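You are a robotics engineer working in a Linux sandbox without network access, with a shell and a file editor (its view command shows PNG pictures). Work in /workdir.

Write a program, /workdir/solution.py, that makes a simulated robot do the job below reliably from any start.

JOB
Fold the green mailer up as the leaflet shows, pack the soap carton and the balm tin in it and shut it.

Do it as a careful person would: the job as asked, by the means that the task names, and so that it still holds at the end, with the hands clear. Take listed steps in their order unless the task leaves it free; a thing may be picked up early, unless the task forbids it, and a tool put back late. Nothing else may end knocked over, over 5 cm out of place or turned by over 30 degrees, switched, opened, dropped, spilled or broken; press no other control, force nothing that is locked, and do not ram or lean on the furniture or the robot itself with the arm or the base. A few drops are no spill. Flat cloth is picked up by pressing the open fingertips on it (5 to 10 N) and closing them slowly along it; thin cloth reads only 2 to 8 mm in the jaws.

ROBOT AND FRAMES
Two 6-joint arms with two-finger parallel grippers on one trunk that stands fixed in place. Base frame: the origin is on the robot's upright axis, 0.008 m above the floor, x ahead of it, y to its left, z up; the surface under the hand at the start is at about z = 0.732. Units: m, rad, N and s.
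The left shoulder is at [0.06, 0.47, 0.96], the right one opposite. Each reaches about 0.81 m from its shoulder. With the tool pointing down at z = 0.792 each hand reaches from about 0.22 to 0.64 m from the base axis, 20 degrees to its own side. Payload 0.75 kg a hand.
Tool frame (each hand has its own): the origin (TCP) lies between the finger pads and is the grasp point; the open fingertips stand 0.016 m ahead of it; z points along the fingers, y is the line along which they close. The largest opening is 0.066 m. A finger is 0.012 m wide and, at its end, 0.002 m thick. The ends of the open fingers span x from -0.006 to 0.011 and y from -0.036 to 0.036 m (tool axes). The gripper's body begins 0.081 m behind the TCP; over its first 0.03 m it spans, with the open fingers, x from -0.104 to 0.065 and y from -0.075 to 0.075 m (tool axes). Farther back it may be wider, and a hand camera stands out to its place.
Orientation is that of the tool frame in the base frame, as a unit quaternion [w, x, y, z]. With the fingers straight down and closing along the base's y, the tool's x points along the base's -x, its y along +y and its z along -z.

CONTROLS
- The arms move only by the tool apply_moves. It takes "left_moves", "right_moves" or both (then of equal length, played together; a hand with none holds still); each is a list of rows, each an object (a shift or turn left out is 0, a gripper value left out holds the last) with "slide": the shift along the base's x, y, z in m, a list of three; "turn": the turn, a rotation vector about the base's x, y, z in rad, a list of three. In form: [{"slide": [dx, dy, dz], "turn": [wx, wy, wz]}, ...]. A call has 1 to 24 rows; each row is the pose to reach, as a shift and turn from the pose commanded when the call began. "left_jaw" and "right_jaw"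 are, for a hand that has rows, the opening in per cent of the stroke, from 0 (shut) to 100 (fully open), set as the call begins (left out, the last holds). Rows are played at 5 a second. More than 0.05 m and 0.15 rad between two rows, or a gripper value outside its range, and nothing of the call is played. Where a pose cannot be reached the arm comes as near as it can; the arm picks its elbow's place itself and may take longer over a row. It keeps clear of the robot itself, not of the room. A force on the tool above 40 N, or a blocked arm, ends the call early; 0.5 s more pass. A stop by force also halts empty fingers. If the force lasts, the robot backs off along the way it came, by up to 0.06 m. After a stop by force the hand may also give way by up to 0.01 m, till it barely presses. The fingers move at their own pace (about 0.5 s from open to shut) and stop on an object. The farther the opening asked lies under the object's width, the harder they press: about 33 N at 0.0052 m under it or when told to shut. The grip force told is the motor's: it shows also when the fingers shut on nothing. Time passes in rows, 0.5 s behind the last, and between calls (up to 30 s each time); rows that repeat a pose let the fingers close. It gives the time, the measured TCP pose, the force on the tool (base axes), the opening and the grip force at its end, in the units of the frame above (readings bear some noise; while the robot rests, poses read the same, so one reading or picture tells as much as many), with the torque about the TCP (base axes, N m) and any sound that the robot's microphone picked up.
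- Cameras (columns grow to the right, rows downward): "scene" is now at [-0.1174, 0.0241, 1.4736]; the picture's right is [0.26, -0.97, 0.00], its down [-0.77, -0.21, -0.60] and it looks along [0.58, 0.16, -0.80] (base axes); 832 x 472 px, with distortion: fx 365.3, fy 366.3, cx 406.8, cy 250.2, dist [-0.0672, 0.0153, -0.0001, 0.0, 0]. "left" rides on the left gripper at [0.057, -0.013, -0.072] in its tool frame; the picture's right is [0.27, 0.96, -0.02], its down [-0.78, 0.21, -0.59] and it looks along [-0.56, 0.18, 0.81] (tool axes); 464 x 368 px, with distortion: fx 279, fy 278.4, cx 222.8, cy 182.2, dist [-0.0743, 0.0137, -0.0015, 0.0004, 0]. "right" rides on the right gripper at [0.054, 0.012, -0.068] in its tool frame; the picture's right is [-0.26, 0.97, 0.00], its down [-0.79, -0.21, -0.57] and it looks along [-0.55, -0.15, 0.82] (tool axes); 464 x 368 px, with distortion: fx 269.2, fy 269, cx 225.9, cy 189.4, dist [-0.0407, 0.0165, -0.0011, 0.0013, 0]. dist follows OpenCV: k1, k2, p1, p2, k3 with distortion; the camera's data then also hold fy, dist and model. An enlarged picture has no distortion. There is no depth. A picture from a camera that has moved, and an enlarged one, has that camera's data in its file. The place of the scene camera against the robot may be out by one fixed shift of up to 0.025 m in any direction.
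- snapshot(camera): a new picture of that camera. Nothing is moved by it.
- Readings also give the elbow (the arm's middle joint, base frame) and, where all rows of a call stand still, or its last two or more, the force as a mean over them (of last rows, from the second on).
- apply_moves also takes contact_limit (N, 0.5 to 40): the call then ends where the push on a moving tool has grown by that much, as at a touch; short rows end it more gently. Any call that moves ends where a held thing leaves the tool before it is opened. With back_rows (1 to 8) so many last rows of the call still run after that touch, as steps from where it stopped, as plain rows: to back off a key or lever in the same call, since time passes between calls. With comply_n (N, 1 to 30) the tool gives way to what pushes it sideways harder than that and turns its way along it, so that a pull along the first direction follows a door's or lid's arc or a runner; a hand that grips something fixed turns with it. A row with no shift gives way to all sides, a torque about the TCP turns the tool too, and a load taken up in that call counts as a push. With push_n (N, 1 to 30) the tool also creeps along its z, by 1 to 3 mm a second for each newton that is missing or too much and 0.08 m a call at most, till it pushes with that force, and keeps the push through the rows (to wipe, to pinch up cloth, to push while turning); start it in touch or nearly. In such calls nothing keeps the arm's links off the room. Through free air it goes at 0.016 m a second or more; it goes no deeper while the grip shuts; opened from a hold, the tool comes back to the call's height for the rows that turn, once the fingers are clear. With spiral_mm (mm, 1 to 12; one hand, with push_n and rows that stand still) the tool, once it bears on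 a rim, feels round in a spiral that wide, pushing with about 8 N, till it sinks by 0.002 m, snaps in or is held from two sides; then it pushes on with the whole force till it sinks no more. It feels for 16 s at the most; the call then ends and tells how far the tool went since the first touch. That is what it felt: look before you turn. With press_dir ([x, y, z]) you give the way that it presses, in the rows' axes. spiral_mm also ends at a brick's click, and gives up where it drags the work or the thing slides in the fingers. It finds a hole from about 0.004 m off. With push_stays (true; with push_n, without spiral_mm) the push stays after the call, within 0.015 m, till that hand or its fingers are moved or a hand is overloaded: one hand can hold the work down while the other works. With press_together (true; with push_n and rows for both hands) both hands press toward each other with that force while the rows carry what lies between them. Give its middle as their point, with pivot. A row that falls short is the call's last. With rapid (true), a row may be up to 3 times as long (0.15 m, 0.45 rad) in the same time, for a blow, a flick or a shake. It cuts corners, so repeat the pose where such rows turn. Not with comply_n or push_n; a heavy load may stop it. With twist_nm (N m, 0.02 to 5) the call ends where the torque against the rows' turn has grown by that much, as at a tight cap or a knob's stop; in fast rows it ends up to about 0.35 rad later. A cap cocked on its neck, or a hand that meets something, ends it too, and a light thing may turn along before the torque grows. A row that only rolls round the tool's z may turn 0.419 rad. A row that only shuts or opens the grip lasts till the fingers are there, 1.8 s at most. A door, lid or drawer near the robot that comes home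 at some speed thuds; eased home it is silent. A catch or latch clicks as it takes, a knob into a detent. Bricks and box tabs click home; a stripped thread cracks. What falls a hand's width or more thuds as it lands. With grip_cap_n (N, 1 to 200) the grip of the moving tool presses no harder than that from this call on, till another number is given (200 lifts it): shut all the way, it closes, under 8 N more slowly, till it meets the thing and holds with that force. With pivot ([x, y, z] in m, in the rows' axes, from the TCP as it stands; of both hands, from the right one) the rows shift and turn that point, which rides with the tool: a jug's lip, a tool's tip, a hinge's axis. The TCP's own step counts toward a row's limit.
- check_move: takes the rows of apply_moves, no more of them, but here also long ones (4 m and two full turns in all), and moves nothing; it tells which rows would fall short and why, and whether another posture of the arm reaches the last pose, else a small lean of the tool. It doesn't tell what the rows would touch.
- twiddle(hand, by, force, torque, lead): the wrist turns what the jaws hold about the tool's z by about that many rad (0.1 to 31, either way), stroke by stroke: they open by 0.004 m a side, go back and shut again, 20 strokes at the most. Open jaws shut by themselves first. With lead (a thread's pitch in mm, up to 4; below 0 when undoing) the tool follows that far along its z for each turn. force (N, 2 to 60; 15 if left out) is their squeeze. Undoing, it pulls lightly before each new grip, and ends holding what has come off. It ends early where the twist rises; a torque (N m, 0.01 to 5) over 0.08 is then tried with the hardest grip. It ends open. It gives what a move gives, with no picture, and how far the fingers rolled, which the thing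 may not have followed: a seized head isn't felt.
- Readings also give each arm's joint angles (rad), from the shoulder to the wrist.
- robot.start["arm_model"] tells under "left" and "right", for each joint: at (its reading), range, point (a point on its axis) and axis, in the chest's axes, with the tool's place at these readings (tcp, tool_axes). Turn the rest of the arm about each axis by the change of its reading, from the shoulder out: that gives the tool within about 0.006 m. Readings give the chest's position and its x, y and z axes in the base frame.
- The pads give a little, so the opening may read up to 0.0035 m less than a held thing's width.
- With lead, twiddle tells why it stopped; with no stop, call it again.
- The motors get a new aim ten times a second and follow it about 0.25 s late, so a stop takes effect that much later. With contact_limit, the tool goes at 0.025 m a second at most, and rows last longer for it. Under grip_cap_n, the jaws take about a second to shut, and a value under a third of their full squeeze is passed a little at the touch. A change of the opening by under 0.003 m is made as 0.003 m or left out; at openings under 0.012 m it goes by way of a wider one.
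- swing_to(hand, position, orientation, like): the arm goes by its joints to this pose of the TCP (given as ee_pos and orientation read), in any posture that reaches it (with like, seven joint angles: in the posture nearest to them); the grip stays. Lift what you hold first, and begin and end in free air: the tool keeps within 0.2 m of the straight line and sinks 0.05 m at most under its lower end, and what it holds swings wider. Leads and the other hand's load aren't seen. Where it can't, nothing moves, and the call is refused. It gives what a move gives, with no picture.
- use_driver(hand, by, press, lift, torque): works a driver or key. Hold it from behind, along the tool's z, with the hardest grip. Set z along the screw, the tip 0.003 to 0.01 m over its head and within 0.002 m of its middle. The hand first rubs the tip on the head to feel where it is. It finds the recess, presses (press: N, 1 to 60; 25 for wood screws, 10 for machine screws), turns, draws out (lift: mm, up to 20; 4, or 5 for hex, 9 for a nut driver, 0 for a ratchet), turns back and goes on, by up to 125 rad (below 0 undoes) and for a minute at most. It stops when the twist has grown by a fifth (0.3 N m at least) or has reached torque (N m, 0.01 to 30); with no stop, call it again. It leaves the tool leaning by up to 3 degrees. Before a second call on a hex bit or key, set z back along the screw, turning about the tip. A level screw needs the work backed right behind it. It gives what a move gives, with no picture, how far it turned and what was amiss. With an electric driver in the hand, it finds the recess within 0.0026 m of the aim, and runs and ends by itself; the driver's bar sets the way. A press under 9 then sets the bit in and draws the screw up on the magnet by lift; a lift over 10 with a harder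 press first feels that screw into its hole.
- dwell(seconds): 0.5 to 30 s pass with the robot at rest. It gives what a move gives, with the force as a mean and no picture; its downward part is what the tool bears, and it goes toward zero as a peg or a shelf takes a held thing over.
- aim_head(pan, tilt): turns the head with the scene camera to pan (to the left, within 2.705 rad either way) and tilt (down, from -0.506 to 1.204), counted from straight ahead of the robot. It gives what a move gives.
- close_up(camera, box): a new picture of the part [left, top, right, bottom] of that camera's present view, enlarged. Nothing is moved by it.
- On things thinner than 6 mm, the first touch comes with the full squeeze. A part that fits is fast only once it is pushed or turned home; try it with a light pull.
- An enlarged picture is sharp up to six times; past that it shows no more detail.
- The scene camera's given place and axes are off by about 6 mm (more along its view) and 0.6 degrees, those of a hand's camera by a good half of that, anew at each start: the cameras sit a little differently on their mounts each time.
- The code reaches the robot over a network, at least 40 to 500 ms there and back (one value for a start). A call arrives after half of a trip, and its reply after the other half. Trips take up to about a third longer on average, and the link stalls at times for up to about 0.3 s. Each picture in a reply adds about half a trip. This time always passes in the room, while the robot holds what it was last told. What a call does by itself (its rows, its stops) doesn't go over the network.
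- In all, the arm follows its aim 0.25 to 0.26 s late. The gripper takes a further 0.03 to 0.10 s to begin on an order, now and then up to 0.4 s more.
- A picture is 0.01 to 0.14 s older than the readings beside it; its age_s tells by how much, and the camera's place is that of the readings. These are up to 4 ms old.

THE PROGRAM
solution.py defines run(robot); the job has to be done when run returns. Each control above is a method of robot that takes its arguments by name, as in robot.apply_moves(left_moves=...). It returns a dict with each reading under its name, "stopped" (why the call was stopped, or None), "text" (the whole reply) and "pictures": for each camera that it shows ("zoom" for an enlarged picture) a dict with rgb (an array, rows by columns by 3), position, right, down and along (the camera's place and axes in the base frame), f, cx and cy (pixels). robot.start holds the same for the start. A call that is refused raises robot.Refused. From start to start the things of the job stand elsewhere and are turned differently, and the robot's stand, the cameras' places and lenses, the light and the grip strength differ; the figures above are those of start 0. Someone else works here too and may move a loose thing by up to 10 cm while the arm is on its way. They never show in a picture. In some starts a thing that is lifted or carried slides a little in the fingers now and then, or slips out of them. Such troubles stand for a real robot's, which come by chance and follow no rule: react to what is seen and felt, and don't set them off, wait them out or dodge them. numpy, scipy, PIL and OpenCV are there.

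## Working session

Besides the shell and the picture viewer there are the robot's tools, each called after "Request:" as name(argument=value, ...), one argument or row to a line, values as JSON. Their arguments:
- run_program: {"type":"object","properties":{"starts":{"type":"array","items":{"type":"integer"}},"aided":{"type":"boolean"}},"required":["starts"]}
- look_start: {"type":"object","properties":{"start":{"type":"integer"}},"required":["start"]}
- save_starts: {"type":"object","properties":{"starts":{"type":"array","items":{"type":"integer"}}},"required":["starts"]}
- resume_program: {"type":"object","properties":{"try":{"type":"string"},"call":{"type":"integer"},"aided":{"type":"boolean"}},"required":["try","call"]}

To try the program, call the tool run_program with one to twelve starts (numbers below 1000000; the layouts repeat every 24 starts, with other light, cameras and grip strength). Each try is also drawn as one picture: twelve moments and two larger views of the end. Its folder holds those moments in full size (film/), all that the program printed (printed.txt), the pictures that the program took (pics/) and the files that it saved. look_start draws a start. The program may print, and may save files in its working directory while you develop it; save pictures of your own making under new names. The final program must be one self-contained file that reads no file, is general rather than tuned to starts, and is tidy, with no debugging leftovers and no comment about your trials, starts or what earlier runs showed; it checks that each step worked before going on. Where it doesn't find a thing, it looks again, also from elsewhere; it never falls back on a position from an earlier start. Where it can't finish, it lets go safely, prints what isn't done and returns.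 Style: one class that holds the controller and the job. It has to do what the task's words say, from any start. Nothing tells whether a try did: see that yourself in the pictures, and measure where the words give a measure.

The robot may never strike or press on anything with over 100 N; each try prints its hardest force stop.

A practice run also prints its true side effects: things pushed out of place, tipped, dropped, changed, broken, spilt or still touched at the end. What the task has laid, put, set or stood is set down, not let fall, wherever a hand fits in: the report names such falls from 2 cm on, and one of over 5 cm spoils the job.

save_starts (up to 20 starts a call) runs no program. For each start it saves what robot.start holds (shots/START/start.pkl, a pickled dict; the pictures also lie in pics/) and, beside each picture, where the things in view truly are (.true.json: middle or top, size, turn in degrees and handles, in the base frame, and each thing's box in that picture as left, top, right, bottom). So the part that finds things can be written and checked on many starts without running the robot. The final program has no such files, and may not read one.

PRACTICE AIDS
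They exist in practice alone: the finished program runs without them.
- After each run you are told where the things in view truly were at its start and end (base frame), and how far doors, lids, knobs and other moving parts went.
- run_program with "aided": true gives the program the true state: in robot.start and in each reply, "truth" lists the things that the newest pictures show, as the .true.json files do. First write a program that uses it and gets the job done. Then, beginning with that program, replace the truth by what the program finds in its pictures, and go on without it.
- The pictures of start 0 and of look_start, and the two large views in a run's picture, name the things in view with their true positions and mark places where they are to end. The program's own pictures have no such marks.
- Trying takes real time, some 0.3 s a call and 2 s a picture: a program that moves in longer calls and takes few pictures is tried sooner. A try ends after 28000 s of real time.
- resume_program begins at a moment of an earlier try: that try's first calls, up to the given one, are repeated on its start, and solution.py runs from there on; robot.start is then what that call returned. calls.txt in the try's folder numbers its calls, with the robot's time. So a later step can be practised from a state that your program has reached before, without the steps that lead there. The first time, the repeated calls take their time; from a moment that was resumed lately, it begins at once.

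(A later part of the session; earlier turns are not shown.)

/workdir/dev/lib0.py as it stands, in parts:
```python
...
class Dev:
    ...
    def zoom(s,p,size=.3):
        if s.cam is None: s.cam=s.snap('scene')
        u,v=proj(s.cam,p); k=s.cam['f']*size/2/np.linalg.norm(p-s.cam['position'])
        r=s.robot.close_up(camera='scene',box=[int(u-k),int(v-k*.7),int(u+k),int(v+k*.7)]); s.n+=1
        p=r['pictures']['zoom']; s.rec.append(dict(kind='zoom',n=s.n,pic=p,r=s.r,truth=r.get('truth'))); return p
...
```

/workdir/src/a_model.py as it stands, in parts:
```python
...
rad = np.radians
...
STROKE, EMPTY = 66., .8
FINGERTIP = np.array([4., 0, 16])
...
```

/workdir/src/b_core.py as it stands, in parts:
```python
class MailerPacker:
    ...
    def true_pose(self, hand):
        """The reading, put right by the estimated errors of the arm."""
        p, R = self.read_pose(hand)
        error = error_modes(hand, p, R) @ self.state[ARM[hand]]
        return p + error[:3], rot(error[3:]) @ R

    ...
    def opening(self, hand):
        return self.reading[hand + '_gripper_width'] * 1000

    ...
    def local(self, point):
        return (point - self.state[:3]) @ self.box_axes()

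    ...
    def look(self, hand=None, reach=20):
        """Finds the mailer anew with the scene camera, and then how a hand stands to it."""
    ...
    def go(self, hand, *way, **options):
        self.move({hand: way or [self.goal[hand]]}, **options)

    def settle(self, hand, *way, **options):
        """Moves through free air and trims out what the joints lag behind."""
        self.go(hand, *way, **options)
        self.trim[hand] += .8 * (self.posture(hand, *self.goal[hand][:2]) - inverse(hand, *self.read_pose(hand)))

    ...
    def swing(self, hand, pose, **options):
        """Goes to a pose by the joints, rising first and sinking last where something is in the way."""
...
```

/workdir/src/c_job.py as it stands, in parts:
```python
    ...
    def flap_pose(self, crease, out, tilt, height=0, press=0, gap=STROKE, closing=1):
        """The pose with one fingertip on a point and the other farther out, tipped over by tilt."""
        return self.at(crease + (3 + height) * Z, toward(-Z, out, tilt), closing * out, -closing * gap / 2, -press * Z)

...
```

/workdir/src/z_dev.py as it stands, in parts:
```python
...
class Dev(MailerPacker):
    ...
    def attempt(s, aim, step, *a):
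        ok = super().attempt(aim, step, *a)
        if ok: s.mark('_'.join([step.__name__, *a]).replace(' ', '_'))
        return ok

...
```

Request:
run_program(
  starts=[52,54,58,59,61,72],
)

```text
start 52: the program ran to its end; ended at 1040 s after 470 calls; force stops 0; side effects: none; picture: runs/099_start52/film.png
truly, at the start (base frame, m): green mailer middle [0.341, 0.19, 0.745], turned -110.0 degrees; soap carton middle [0.351, -0.153, 0.761], turned -112.0 degrees; green mailer inside top [0.345, 0.188, 0.746], turned -110.0 degrees; balm tin middle [0.466, -0.157, 0.76], turned -74.0 degrees; green mailer left back ear middle [0.461, 0.268, 0.745], turned to 0.0 degrees (shut 90.0, open 0.0); green mailer left outer wall middle [0.383, 0.307, 0.745], turned to -0.0 degrees (shut 90.0, open 0.0); green mailer back wall middle [0.424, 0.16, 0.745], turned to -0.0 degrees (shut 90.0, open 0.0); green mailer left wall top middle [0.395, 0.34, 0.745], turned to 0.0 degrees (shut 90.0, open 0.0); green mailer left inner wall middle [0.407, 0.372, 0.745], turned to 0.0 degrees (shut 90.0, open 0.0); green mailer left lid wing middle [0.541, 0.229, 0.745], turned to 0.0 degrees (shut 90.0, open 0.0); green mailer left front ear middle [0.298, 0.327, 0.745], turned to -0.0 degrees (shut 90.0, open 0.0); green mailer lid middle [0.505, 0.13, 0.745], turned to -0.0 degrees (shut 90.0, open 0.0); green mailer front wall middle [0.258, 0.219, 0.745], turned to 0.0 degrees (shut 90.0, open 0.0); green mailer right back ear middle [0.383, 0.052, 0.745], turned to 0.0 degrees (shut 90.0, open 0.0); green mailer right inner wall middle [0.275, 0.007, 0.745], turned to 0.0 degrees (shut 90.0, open 0.0); green mailer right outer wall middle [0.298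, 0.072, 0.745], turned to -0.0 degrees (shut 90.0, open 0.0)
truly, at the end (base frame, m): green mailer middle [0.333, 0.106, 0.745], turned -91.0 degrees; soap carton middle [0.332, 0.144, 0.756], turned -5.0 degrees; green mailer inside top [0.337, 0.106, 0.746], turned -91.0 degrees; balm tin middle [0.334, 0.073, 0.755], turned 169.0 degrees; order board middle [0.404, -0.157, 0.747], turned -98.0 degrees; green mailer right wall top middle [0.332, 0.016, 0.808], turned to 80.5 degrees (shut 90.0, open 0.0); green mailer left wall top middle [0.334, 0.196, 0.808], turned to 80.8 degrees (shut 90.0, open 0.0); green mailer right outer wall middle [0.332, 0.012, 0.776], turned to 89.6 degrees (shut 90.0, open 0.0); green mailer right inner wall middle [0.332, 0.019, 0.778], turned to 98.7 degrees (shut 90.0, open 0.0); green mailer right front ear middle [0.3, 0.016, 0.775], turned to 89.5 degrees (shut 90.0, open 0.0); green mailer right lid wing middle [0.333, 0.024, 0.782], turned to 90.5 degrees (shut 90.0, open 0.0); green mailer left outer wall middle [0.334, 0.199, 0.776], turned to 89.6 degrees (shut 90.0, open 0.0); green mailer left inner wall middle [0.334, 0.192, 0.778], turned to 98.5 degrees (shut 90.0, open 0.0); green mailer left lid wing middle [0.335, 0.187, 0.782], turned to 90.4 degrees (shut 90.0, open 0.0); green mailer lid middle [0.333, 0.106, 0.805], turned to 91.1 degrees (shut 90.0, open 0.0); green mailer back wall middle [0.389, 0.105, 0.776], turned to 91.2 degrees (shut 90.0, open 0.0)
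truly, parts that move: green mailer left back ear turns from 90 (shut) to 0 (open) degrees: 0 at the start, -2.3 to 144.2 on the way, 89.5 at the end; green mailer left outer wall turns from 90 (shut) to 0 (open) degrees: -0 at the start, -0 to 90.4 on the way, 89.6 at the end; green mailer back wall turns from 90 (shut) to 0 (open) degrees: -0 at the start, -0.1 to 136.2 on the way, 91.2 at the end; green mailer left wall top turns from 90 (shut) to 0 (open) degrees: 0 at the start, -0.1 to 99.2 on the way, 80.8 at the end; green mailer left inner wall turns from 90 (shut) to 0 (open) degrees: 0 at the start, 0 to 103.4 on the way, 98.5 at the end; green mailer left lid wing turns from 90 (shut) to 0 (open) degrees: 0 at the start, -0.7 to 152.4 on the way, 90.4 at the end; green mailer left front ear turns from 90 (shut) to 0 (open) degrees: -0 at the start, -7.4 to 168.1 on the way, 89.5 at the end; green mailer lid turns from 90 (shut) to 0 (open) degrees: -0 at the start, -46 to 91.2 on the way, 91.1 at the end
The mailer is folded, packed and shut.

start 54: the program ran to its end; ended at 1082 s after 465 calls; force stops 0; side effects: none; picture: runs/099_start54/film.png
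truly, at the start (base frame, m): green mailer middle [0.312, 0.223, 0.744], turned -89.0 degrees; soap carton middle [0.3, -0.069, 0.761], turned 103.0 degrees; green mailer inside top [0.316, 0.223, 0.745], turned -89.0 degrees; balm tin middle [0.39, -0.097, 0.759], turned 86.0 degrees; green mailer left outer wall middle [0.311, 0.348, 0.744], turned to -0.0 degrees (shut 90.0, open 0.0); green mailer left wall top middle [0.311, 0.383, 0.744], turned to 0.0 degrees (shut 90.0, open 0.0); green mailer left back ear middle [0.398, 0.339, 0.744], turned to 0.0 degrees (shut 90.0, open 0.0); green mailer left inner wall middle [0.31, 0.417, 0.744], turned to 0.0 degrees (shut 90.0, open 0.0); green mailer left front ear middle [0.224, 0.337, 0.744], turned to -0.0 degrees (shut 90.0, open 0.0); green mailer back wall middle [0.4, 0.224, 0.744], turned to -0.0 degrees (shut 90.0, open 0.0); order board middle [0.338, -0.08, 0.746], turned -88.0 degrees; green mailer left lid wing middle [0.486, 0.33, 0.744], turned to 0.0 degrees (shut 90.0, open 0.0); green mailer front wall middle [0.224, 0.222, 0.744], turned to 0.0 degrees (shut 90.0, open 0.0); green mailer right inner wall middle [0.314, 0.029, 0.744], turned to 0.0 degrees (shut 90.0, open 0.0); green mailer lid middle [0.487, 0.225, 0.744], turned to -0.0 degrees (shut 90.0, open 0.0); green mailer right wall top middle [0.314, 0.063, 0.744], turned to 0.0 degrees (shut 90.0, open 0.0)
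truly, at the end (base frame, m): green mailer middle [0.311, 0.106, 0.744], turned -92.0 degrees; soap carton middle [0.315, 0.147, 0.756], turned -4.0 degrees; green mailer inside top [0.315, 0.106, 0.745], turned -92.0 degrees; balm tin middle [0.31, 0.081, 0.754], turned -38.0 degrees; order board middle [0.343, -0.096, 0.746], turned -90.0 degrees; green mailer right wall top middle [0.308, 0.016, 0.807], turned to 80.8 degrees (shut 90.0, open 0.0); green mailer left wall top middle [0.313, 0.197, 0.807], turned to 81.0 degrees (shut 90.0, open 0.0); green mailer right outer wall middle [0.308, 0.013, 0.776], turned to 89.6 degrees (shut 90.0, open 0.0); green mailer right inner wall middle [0.308, 0.02, 0.777], turned to 98.4 degrees (shut 90.0, open 0.0); green mailer right lid wing middle [0.309, 0.024, 0.781], turned to 89.4 degrees (shut 90.0, open 0.0); green mailer right front ear middle [0.276, 0.017, 0.774], turned to 89.5 degrees (shut 90.0, open 0.0); green mailer left outer wall middle [0.313, 0.2, 0.776], turned to 89.6 degrees (shut 90.0, open 0.0); green mailer left inner wall middle [0.313, 0.193, 0.777], turned to 98.3 degrees (shut 90.0, open 0.0); green mailer left lid wing middle [0.314, 0.189, 0.781], turned to 89.1 degrees (shut 90.0, open 0.0); green mailer lid middle [0.311, 0.106, 0.805], turned to 91.1 degrees (shut 90.0, open 0.0); green mailer back wall middle [0.366, 0.105, 0.775], turned to 91.2 degrees (shut 90.0, open 0.0)
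truly, parts that move: green mailer left outer wall turns from 90 (shut) to 0 (open) degrees: -0 at the start, -0 to 90.4 on the way, 89.6 at the end; green mailer left wall top turns from 90 (shut) to 0 (open) degrees: 0 at the start, 0 to 99.2 on the way, 81 at the end; green mailer left back ear turns from 90 (shut) to 0 (open) degrees: 0 at the start, -1.4 to 139.6 on the way, 89.5 at the end; green mailer left inner wall turns from 90 (shut) to 0 (open) degrees: 0 at the start, 0 to 106.6 on the way, 98.3 at the end; green mailer left front ear turns from 90 (shut) to 0 (open) degrees: -0 at the start, -8.2 to 164.9 on the way, 89.5 at the end; green mailer back wall turns from 90 (shut) to 0 (open) degrees: -0 at the start, -0 to 135.7 on the way, 91.2 at the end; green mailer left lid wing turns from 90 (shut) to 0 (open) degrees: 0 at the start, -0.4 to 152.8 on the way, 89.1 at the end; green mailer front wall turns from 90 (shut) to 0 (open) degrees: 0 at the start, 0 to 140.3 on the way, 89.2 at the end
The mailer is folded, packed and shut.

start 58: the program ran to its end; ended at 1397 s after 550 calls; force stops 0; side effects: none; picture: runs/099_start58/film.png
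truly, at the start (base frame, m): green mailer middle [0.331, 0.165, 0.737], turned -88.0 degrees; soap carton middle [0.331, -0.12, 0.755], turned 168.0 degrees; green mailer inside top [0.335, 0.165, 0.738], turned -88.0 degrees; balm tin middle [0.357, -0.193, 0.754], turned -92.0 degrees; green mailer left back ear middle [0.414, 0.283, 0.737], turned to 0.0 degrees (shut 90.0, open 0.0); green mailer left lid wing middle [0.502, 0.275, 0.737], turned to 0.0 degrees (shut 90.0, open 0.0); green mailer left outer wall middle [0.327, 0.29, 0.737], turned to -0.0 degrees (shut 90.0, open 0.0); green mailer left wall top middle [0.326, 0.325, 0.737], turned to 0.0 degrees (shut 90.0, open 0.0); green mailer left inner wall middle [0.325, 0.359, 0.737], turned to 0.0 degrees (shut 90.0, open 0.0); green mailer back wall middle [0.419, 0.168, 0.737], turned to -0.0 degrees (shut 90.0, open 0.0); green mailer lid middle [0.505, 0.17, 0.737], turned to -0.0 degrees (shut 90.0, open 0.0); green mailer left front ear middle [0.241, 0.277, 0.737], turned to -0.0 degrees (shut 90.0, open 0.0); green mailer tuck flap middle [0.588, 0.173, 0.737], turned to -0.0 degrees (shut 90.0, open 0.0); order board middle [0.344, -0.174, 0.74], turned -168.0 degrees; green mailer right inner wall middle [0.337, -0.029, 0.737], turned to 0.0 degrees (shut 90.0, open 0.0); green mailer front wall middle [0.243, 0.163, 0.737], turned to 0.0 degrees (shut 90.0, open 0.0)
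truly, at the end (base frame, m): green mailer middle [0.33, 0.108, 0.737], turned -96.0 degrees; soap carton middle [0.339, 0.143, 0.749], turned -6.0 degrees; green mailer inside top [0.334, 0.108, 0.738], turned -96.0 degrees; balm tin middle [0.328, 0.077, 0.748], turned 144.0 degrees; order board middle [0.348, -0.169, 0.74], turned -167.0 degrees; green mailer right wall top middle [0.32, 0.019, 0.801], turned to 79.7 degrees (shut 90.0, open 0.0); green mailer left wall top middle [0.34, 0.198, 0.801], turned to 82.3 degrees (shut 90.0, open 0.0); green mailer right outer wall middle [0.32, 0.016, 0.769], turned to 89.6 degrees (shut 90.0, open 0.0); green mailer left outer wall middle [0.34, 0.201, 0.769], turned to 89.6 degrees (shut 90.0, open 0.0); green mailer right inner wall middle [0.321, 0.023, 0.77], turned to 99.5 degrees (shut 90.0, open 0.0); green mailer right lid wing middle [0.322, 0.027, 0.774], turned to 90.4 degrees (shut 90.0, open 0.0); green mailer left inner wall middle [0.339, 0.194, 0.77], turned to 97.0 degrees (shut 90.0, open 0.0); green mailer left lid wing middle [0.34, 0.19, 0.775], turned to 89.1 degrees (shut 90.0, open 0.0); green mailer right front ear middle [0.288, 0.022, 0.768], turned to 89.5 degrees (shut 90.0, open 0.0); green mailer lid middle [0.33, 0.108, 0.798], turned to 91.1 degrees (shut 90.0, open 0.0); green mailer back wall middle [0.385, 0.102, 0.769], turned to 91.2 degrees (shut 90.0, open 0.0)
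truly, parts that move: green mailer left back ear turns from 90 (shut) to 0 (open) degrees: 0 at the start, -2.2 to 140 on the way, 89.5 at the end; green mailer left lid wing turns from 90 (shut) to 0 (open) degrees: 0 at the start, 0 to 148.2 on the way, 89.1 at the end; green mailer left outer wall turns from 90 (shut) to 0 (open) degrees: -0 at the start, -0.3 to 90.4 on the way, 89.6 at the end; green mailer left wall top turns from 90 (shut) to 0 (open) degrees: 0 at the start, -0.1 to 99.2 on the way, 82.3 at the end; green mailer left inner wall turns from 90 (shut) to 0 (open) degrees: 0 at the start, 0 to 99.6 on the way, 97 at the end; green mailer back wall turns from 90 (shut) to 0 (open) degrees: -0 at the start, -0 to 136.1 on the way, 91.2 at the end; green mailer lid turns from 90 (shut) to 0 (open) degrees: -0 at the start, -47.5 to 91.2 on the way, 91.1 at the end; green mailer left front ear turns from 90 (shut) to 0 (open) degrees: -0 at the start, -6.9 to 160.1 on the way, 89.5 at the end
Could not lift the back wall: the tuck flap would not come up
The mailer is folded, packed and shut.

start 59: the program ran to its end; ended at 1154 s after 516 calls; force stops 0; side effects: none; picture: runs/099_start59/film.png
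truly, at the start (base frame, m): green mailer middle [0.275, 0.033, 0.744], turned -94.0 degrees; soap carton middle [0.365, -0.319, 0.761], turned -160.0 degrees; green mailer inside top [0.279, 0.033, 0.746], turned -94.0 degrees; balm tin middle [0.283, -0.321, 0.761], turned -10.0 degrees; green mailer back wall middle [0.363, 0.027, 0.744], turned to -0.0 degrees (shut 90.0, open 0.0); green mailer right back ear middle [0.352, -0.088, 0.744], turned to 0.0 degrees (shut 90.0, open 0.0); green mailer lid middle [0.449, 0.02, 0.744], turned to -0.0 degrees (shut 90.0, open 0.0); green mailer right lid wing middle [0.441, -0.085, 0.744], turned to 0.0 degrees (shut 90.0, open 0.0); green mailer right outer wall middle [0.265, -0.091, 0.744], turned to -0.0 degrees (shut 90.0, open 0.0); green mailer left back ear middle [0.37, 0.141, 0.744], turned to 0.0 degrees (shut 90.0, open 0.0); green mailer right wall top middle [0.262, -0.126, 0.744], turned to 0.0 degrees (shut 90.0, open 0.0); green mailer left lid wing middle [0.457, 0.125, 0.744], turned to 0.0 degrees (shut 90.0, open 0.0); green mailer front wall middle [0.187, 0.04, 0.744], turned to 0.0 degrees (shut 90.0, open 0.0); green mailer left outer wall middle [0.284, 0.158, 0.744], turned to -0.0 degrees (shut 90.0, open 0.0); green mailer tuck flap middle [0.531, 0.014, 0.744], turned to -0.0 degrees (shut 90.0, open 0.0); green mailer right inner wall middle [0.26, -0.16, 0.744], turned to 0.0 degrees (shut 90.0, open 0.0)
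truly, at the end (base frame, m): green mailer middle [0.325, 0.107, 0.744], turned -94.0 degrees; soap carton middle [0.326, 0.147, 0.756], turned -7.0 degrees; green mailer inside top [0.329, 0.107, 0.746], turned -94.0 degrees; balm tin middle [0.327, 0.076, 0.755], turned 171.0 degrees; order board middle [0.336, -0.328, 0.747], turned 97.0 degrees; green mailer right wall top middle [0.319, 0.017, 0.808], turned to 79.8 degrees (shut 90.0, open 0.0); green mailer left wall top middle [0.331, 0.197, 0.808], turned to 81.7 degrees (shut 90.0, open 0.0); green mailer right outer wall middle [0.319, 0.014, 0.776], turned to 89.6 degrees (shut 90.0, open 0.0); green mailer left outer wall middle [0.332, 0.201, 0.776], turned to 89.6 degrees (shut 90.0, open 0.0); green mailer right inner wall middle [0.319, 0.021, 0.778], turned to 99.4 degrees (shut 90.0, open 0.0); green mailer left inner wall middle [0.331, 0.194, 0.777], turned to 97.6 degrees (shut 90.0, open 0.0); green mailer right lid wing middle [0.32, 0.025, 0.782], turned to 89.1 degrees (shut 90.0, open 0.0); green mailer left lid wing middle [0.332, 0.19, 0.782], turned to 89.1 degrees (shut 90.0, open 0.0); green mailer right front ear middle [0.287, 0.02, 0.775], turned to 89.5 degrees (shut 90.0, open 0.0); green mailer lid middle [0.325, 0.107, 0.805], turned to 91.2 degrees (shut 90.0, open 0.0); green mailer back wall middle [0.381, 0.104, 0.776], turned to 91.2 degrees (shut 90.0, open 0.0)
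truly, parts that move: green mailer back wall turns from 90 (shut) to 0 (open) degrees: -0 at the start, -0 to 136 on the way, 91.2 at the end; green mailer right back ear turns from 90 (shut) to 0 (open) degrees: 0 at the start, -3.5 to 149.6 on the way, 89.5 at the end; green mailer lid turns from 90 (shut) to 0 (open) degrees: -0 at the start, -47.5 to 91.2 on the way, 91.2 at the end; green mailer right lid wing turns from 90 (shut) to 0 (open) degrees: 0 at the start, -28.2 to 149 on the way, 89.1 at the end; green mailer right outer wall turns from 90 (shut) to 0 (open) degrees: -0 at the start, -0.6 to 90.4 on the way, 89.6 at the end; green mailer left back ear turns from 90 (shut) to 0 (open) degrees: 0 at the start, -2.2 to 144.3 on the way, 89.5 at the end; green mailer right wall top turns from 90 (shut) to 0 (open) degrees: 0 at the start, 0 to 92 on the way, 79.8 at the end; green mailer left lid wing turns from 90 (shut) to 0 (open) degrees: 0 at the start, -1 to 148.5 on the way, 89.1 at the end
Could not lift the back wall: the tuck flap would not come up
The mailer is folded, packed and shut.

start 61: the program ran to its end; ended at 1082 s after 472 calls; force stops 0; side effects: none; picture: runs/099_start61/film.png
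truly, at the start (base frame, m): green mailer middle [0.251, 0.177, 0.731], turned -100.0 degrees; soap carton middle [0.408, -0.084, 0.749], turned -101.0 degrees; green mailer inside top [0.255, 0.176, 0.733], turned -100.0 degrees; balm tin middle [0.42, -0.192, 0.748], turned -51.0 degrees; green mailer left back ear middle [0.356, 0.275, 0.731], turned to 0.0 degrees (shut 90.0, open 0.0); green mailer back wall middle [0.338, 0.162, 0.731], turned to -0.0 degrees (shut 90.0, open 0.0); green mailer left lid wing middle [0.441, 0.251, 0.731], turned to 0.0 degrees (shut 90.0, open 0.0); green mailer lid middle [0.423, 0.147, 0.731], turned to -0.0 degrees (shut 90.0, open 0.0); green mailer left outer wall middle [0.272, 0.3, 0.731], turned to -0.0 degrees (shut 90.0, open 0.0); order board middle [0.414, -0.124, 0.734], turned -159.0 degrees; green mailer left wall top middle [0.278, 0.334, 0.731], turned to 0.0 degrees (shut 90.0, open 0.0); green mailer left inner wall middle [0.284, 0.368, 0.731], turned to 0.0 degrees (shut 90.0, open 0.0); green mailer right back ear middle [0.317, 0.049, 0.731], turned to 0.0 degrees (shut 90.0, open 0.0); green mailer right lid wing middle [0.405, 0.043, 0.731], turned to 0.0 degrees (shut 90.0, open 0.0); green mailer tuck flap middle [0.504, 0.133, 0.731], turned to -0.0 degrees (shut 90.0, open 0.0); green mailer right inner wall middle [0.218, -0.015, 0.731], turned to 0.0 degrees (shut 90.0, open 0.0)
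truly, at the end (base frame, m): green mailer middle [0.35, 0.103, 0.731], turned -90.0 degrees; soap carton middle [0.349, 0.143, 0.744], turned 177.0 degrees; green mailer inside top [0.354, 0.103, 0.733], turned -90.0 degrees; balm tin middle [0.349, 0.07, 0.742], turned -149.0 degrees; order board middle [0.414, -0.124, 0.734], turned -159.0 degrees; green mailer right wall top middle [0.349, 0.013, 0.795], turned to 80.4 degrees (shut 90.0, open 0.0); green mailer left wall top middle [0.35, 0.193, 0.795], turned to 82.7 degrees (shut 90.0, open 0.0); green mailer right outer wall middle [0.349, 0.009, 0.763], turned to 89.6 degrees (shut 90.0, open 0.0); green mailer right front ear middle [0.317, 0.013, 0.762], turned to 89.5 degrees (shut 90.0, open 0.0); green mailer right inner wall middle [0.349, 0.017, 0.765], turned to 98.8 degrees (shut 90.0, open 0.0); green mailer right lid wing middle [0.35, 0.021, 0.769], turned to 89.8 degrees (shut 90.0, open 0.0); green mailer left outer wall middle [0.35, 0.196, 0.763], turned to 89.6 degrees (shut 90.0, open 0.0); green mailer left inner wall middle [0.35, 0.189, 0.764], turned to 96.6 degrees (shut 90.0, open 0.0); green mailer left lid wing middle [0.351, 0.184, 0.769], turned to 91.3 degrees (shut 90.0, open 0.0); green mailer lid middle [0.35, 0.103, 0.792], turned to 91.1 degrees (shut 90.0, open 0.0); green mailer front wall middle [0.293, 0.103, 0.763], turned to 89.2 degrees (shut 90.0, open 0.0)
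truly, parts that move: green mailer left back ear turns from 90 (shut) to 0 (open) degrees: 0 at the start, -1.9 to 142.5 on the way, 89.5 at the end; green mailer back wall turns from 90 (shut) to 0 (open) degrees: -0 at the start, -0 to 135.8 on the way, 91.2 at the end; green mailer left lid wing turns from 90 (shut) to 0 (open) degrees: 0 at the start, -0.5 to 153.8 on the way, 91.3 at the end; green mailer lid turns from 90 (shut) to 0 (open) degrees: -0 at the start, -45.8 to 91.2 on the way, 91.1 at the end; green mailer left outer wall turns from 90 (shut) to 0 (open) degrees: -0 at the start, -0 to 90.4 on the way, 89.6 at the end; green mailer left wall top turns from 90 (shut) to 0 (open) degrees: 0 at the start, 0 to 99.3 on the way, 82.7 at the end; green mailer left inner wall turns from 90 (shut) to 0 (open) degrees: 0 at the start, 0 to 99.7 on the way, 96.6 at the end; green mailer right back ear turns from 90 (shut) to 0 (open) degrees: 0 at the start, -3.3 to 148.7 on the way, 89.5 at the end
The mailer is folded, packed and shut.

start 72: the program ran to its end; ended at 1118 s after 439 calls; force stops 0; side effects: none; picture: runs/099_start72/film.png
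truly, at the start (base frame, m): green mailer middle [0.363, 0.258, 0.734], turned -64.0 degrees; soap carton middle [0.342, -0.065, 0.75], turned 96.0 degrees; green mailer inside top [0.367, 0.26, 0.735], turned -64.0 degrees; balm tin middle [0.441, -0.099, 0.749], turned 28.0 degrees; order board middle [0.377, -0.089, 0.736], turned -105.0 degrees; green mailer right inner wall middle [0.447, 0.083, 0.734], turned to 0.0 degrees (shut 90.0, open 0.0); green mailer right front ear middle [0.335, 0.117, 0.734], turned to -0.0 degrees (shut 90.0, open 0.0); green mailer right wall top middle [0.432, 0.114, 0.734], turned to 0.0 degrees (shut 90.0, open 0.0); green mailer front wall middle [0.284, 0.22, 0.734], turned to 0.0 degrees (shut 90.0, open 0.0); green mailer back wall middle [0.443, 0.296, 0.734], turned to -0.0 degrees (shut 90.0, open 0.0); green mailer left outer wall middle [0.309, 0.371, 0.734], turned to -0.0 degrees (shut 90.0, open 0.0); green mailer right outer wall middle [0.417, 0.145, 0.734], turned to -0.0 degrees (shut 90.0, open 0.0); green mailer left front ear middle [0.235, 0.324, 0.734], turned to -0.0 degrees (shut 90.0, open 0.0); green mailer left back ear middle [0.392, 0.399, 0.734], turned to 0.0 degrees (shut 90.0, open 0.0); green mailer left wall top middle [0.294, 0.402, 0.734], turned to 0.0 degrees (shut 90.0, open 0.0); green mailer right back ear middle [0.491, 0.192, 0.734], turned to 0.0 degrees (shut 90.0, open 0.0)
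truly, at the end (base frame, m): green mailer middle [0.328, 0.104, 0.734], turned -89.0 degrees; soap carton middle [0.329, 0.143, 0.745], turned -4.0 degrees; green mailer inside top [0.332, 0.104, 0.735], turned -89.0 degrees; balm tin middle [0.331, 0.072, 0.744], turned -91.0 degrees; order board middle [0.377, -0.09, 0.736], turned -105.0 degrees; green mailer right wall top middle [0.33, 0.014, 0.797], turned to 81.2 degrees (shut 90.0, open 0.0); green mailer left wall top middle [0.326, 0.194, 0.797], turned to 83.9 degrees (shut 90.0, open 0.0); green mailer right outer wall middle [0.33, 0.01, 0.765], turned to 89.6 degrees (shut 90.0, open 0.0); green mailer right inner wall middle [0.33, 0.018, 0.767], turned to 98.1 degrees (shut 90.0, open 0.0); green mailer right lid wing middle [0.33, 0.022, 0.771], turned to 90.4 degrees (shut 90.0, open 0.0); green mailer left outer wall middle [0.326, 0.197, 0.765], turned to 89.6 degrees (shut 90.0, open 0.0); green mailer left inner wall middle [0.326, 0.19, 0.766], turned to 95.4 degrees (shut 90.0, open 0.0); green mailer left lid wing middle [0.327, 0.186, 0.771], turned to 89.2 degrees (shut 90.0, open 0.0); green mailer lid middle [0.328, 0.104, 0.794], turned to 91.2 degrees (shut 90.0, open 0.0); green mailer front wall middle [0.271, 0.103, 0.765], turned to 89.2 degrees (shut 90.0, open 0.0); green mailer tuck flap middle [0.274, 0.103, 0.764], turned to 88.4 degrees (shut 90.0, open 0.0)
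truly, parts that move: green mailer right inner wall turns from 90 (shut) to 0 (open) degrees: 0 at the start, 0 to 101.3 on the way, 98.1 at the end; green mailer right front ear turns from 90 (shut) to 0 (open) degrees: -0 at the start, -6.7 to 146.1 on the way, 89.5 at the end; green mailer right wall top turns from 90 (shut) to 0 (open) degrees: 0 at the start, 0 to 91.4 on the way, 81.2 at the end; green mailer front wall turns from 90 (shut) to 0 (open) degrees: 0 at the start, 0 to 139.7 on the way, 89.2 at the end; green mailer back wall turns from 90 (shut) to 0 (open) degrees: -0 at the start, -0 to 136 on the way, 91.2 at the end; green mailer left outer wall turns from 90 (shut) to 0 (open) degrees: -0 at the start, -0 to 90.1 on the way, 89.6 at the end; green mailer right outer wall turns from 90 (shut) to 0 (open) degrees: -0 at the start, -0.6 to 90.4 on the way, 89.6 at the end; green mailer left front ear turns from 90 (shut) to 0 (open) degrees: -0 at the start, -6.7 to 161.1 on the way, 89.5 at the end
The mailer is folded, packed and shut.
```

```bash
cd /workdir && cat sh.py; ls runs/099_start58/pics | grep zoom.png | tr '\n' ' '; python3 - <<'E'
import cv2,glob,numpy as np
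fs=sorted(glob.glob('runs/099_start58/pics/*zoom.png'))
fs=[f for f in fs if 35<int(f.split('/')[-1][:3])<200]
ims=[]
for f in fs[:20]:
    im=cv2.resize(cv2.imread(f),(320,220)); cv2.putText(im,f.split('/')[-1][:3],(5,20),0,.7,(0,0,255),2); ims.append(im)
while len(ims)%5: ims.append(ims[0]*0)
cv2.imwrite('tmp/m.png',np.vstack([np.hstack(ims[i:i+5]) for i in range(0,len(ims),5)]))
E
```

```text
"sh.py RUN|last PATTERN cols width [slice]"
import sys,glob,os,cv2; sys.path.insert(0,'/workdir/dev'); from sheet import sheet
d=sorted(glob.glob('/workdir/runs/'+('*' if sys.argv[1]=='last' else sys.argv[1].replace('_','_start'))))[-1]
fs=sorted(glob.glob(d+'/'+{'fit':'fit_*','zoom':'pics/*zoom*.png','pics':'pics/*.png','film':'film/*'}.get(sys.argv[2],sys.argv[2])))
if len(sys.argv)>5: fs=eval('fs['+sys.argv[5]+']') if ':' in sys.argv[5] else [fs[int(k)] for k in sys.argv[5].split(',')]
sheet([cv2.imread(f) for f in fs],int(sys.argv[3]),int(sys.argv[4]),labels=[os.path.basename(f)[:-4] for f in fs])
004_zoom.png 005_zoom.png 008_zoom.png 012_zoom.png 016_zoom.png 021_zoom.png 026_zoom.png 030_zoom.png 034_zoom.png 048_zoom.png 051_zoom.png 064_zoom.png 076_zoom.png 089_zoom.png 102_zoom.png 114_zoom.png 126_zoom.png 138_zoom.png 156_zoom.png 159_zoom.png 170_zoom.png 181_zoom.png 193_zoom.png 204_zoom.png 217_zoom.png 229_zoom.png 235_zoom.png 246_zoom.png 257_zoom.png 267_zoom.png 271_zoom.png 285_zoom.png 304_zoom.png 306_zoom.png 314_zoom.png 321_zoom.png 331_zoom.png 337_zoom.png 339_zoom.png 354_zoom.png 361_zoom.png 364_zoom.png 370_zoom.png 380_zoom.png 388_zoom.png 396_zoom.png 408_zoom.png 429_zoom.png 438_zoom.png 440_zoom.png 465_zoom.png 466_zoom.png 484_zoom.png 485_zoom.png 507_zoom.png 518_zoom.png 526_zoom.png 538_zoom.png 549_zoom.png 555_zoom.png 557_zoom.png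 566_zoom.png 577_zoom.png 583_zoom.png 593_zoom.png 
```

View /workdir/tmp/m.png

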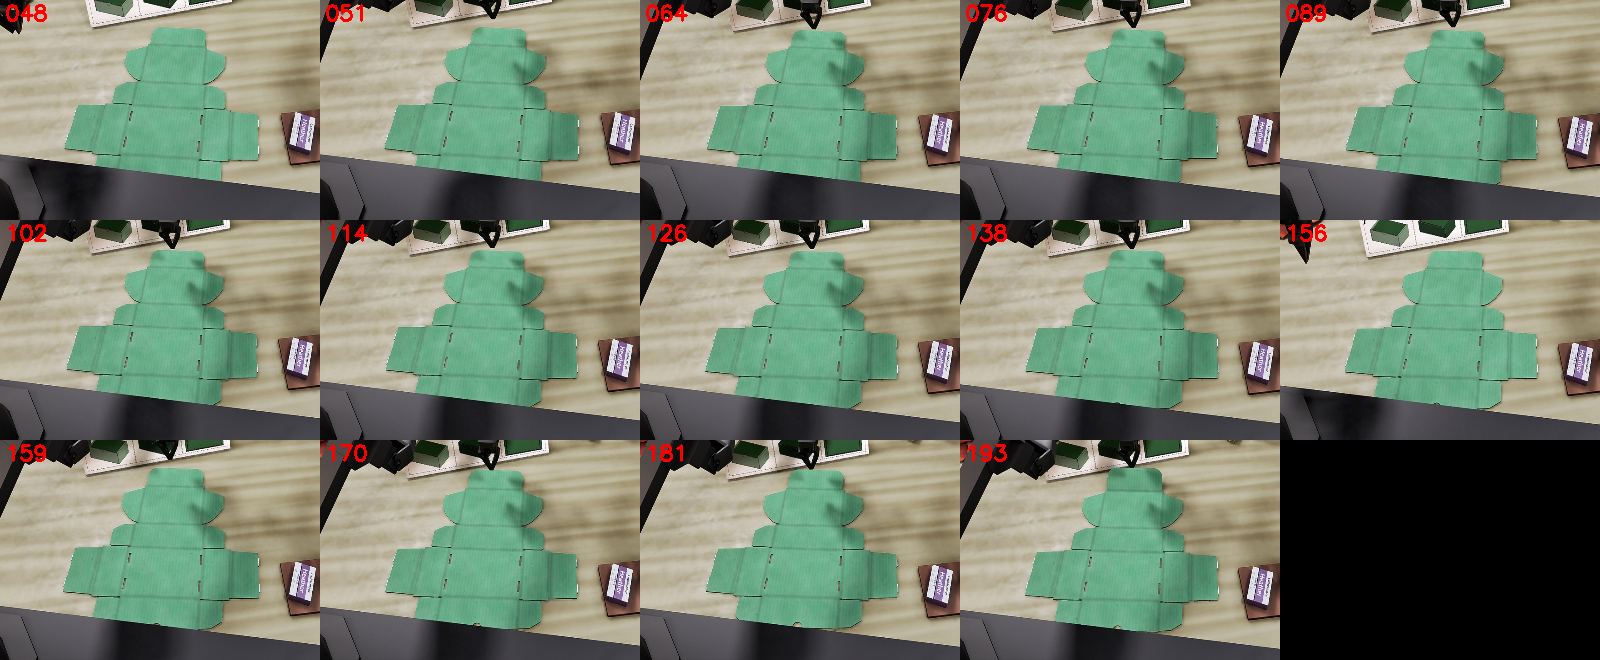

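```bash
cd /workdir && cat > jobs/tk.py <<'E'
def job(d):
    d.attempt('a', d.calibrate); d.attempt('b', d.fetch)
    hand, out, width, place = 'left', Y, 56.5, -3
    crease = 229.5 * Y
    def pose(*a, **k): return d.flap_pose(crease + place * out, out, *a, **k)
    def tips():
        p, R = d.true_pose(hand); w = d.opening(hand)
        return np.array([d.local(p + R @ (FINGERTIP + s * w / 2 * Y)) for s in (-1, 1)])[:, 1:].ravel().round(1)
    def note(t): d.P('X', t, tips(), 'w%.1f g%.0f' % (d.opening(hand), d.reading['left_grasp_force']), 'tuck', d.robot.now.get('tuck'), 'Mx', d.robot.T['green mailer']['centre'][0])
    d.swing(hand, pose(0, 90), jaws=STROKE)
    d.look(hand)
    for tilt in (-7, 3):
        d.settle(hand, pose(tilt, 15), speed=80)
        h = max(0, -66 * np.sin(rad(tilt)) - 3)
        d.go(hand, pose(tilt, h), pose(tilt, h, press=9), speed=30); note(f'probe {tilt}')
    d.go(hand, pose(0, 70))
    for t0, press, sq in ((-1, 9, 7), (-2, 9, 7), (-3, 9, 7), (-4, 9, 7), (-2, 14, 10), (-3, 14, 10)):
        d.look(hand); d.P('X ---', t0, press, sq)
        d.settle(hand, pose(t0, 70), pose(t0, 10), speed=80)
        d.go(hand, pose(t0), pose(t0, press=press), speed=30); note('down')
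        crease = crease + np.clip(d.true_pose(hand)[0] - d.goal[hand][0], -3, 3) * Z
        gap = width - place
        d.go(hand, *[pose(t0, press=press, gap=gap)] * 3, jaws=gap - 10, grip_cap_n=sq); note('shut')
        gap = d.opening(hand)
        for tilt in (3, 10):
            d.go(hand, pose(tilt, press=press, gap=gap), speed=45); note(f'tip {tilt}')
        d.go(hand, *[pose(10, 2, gap=gap)] * 3, jaws=STROKE)
        d.go(hand, pose(0, 70)); note('rest')
E
./mk tk
```

```text
(no output)
```

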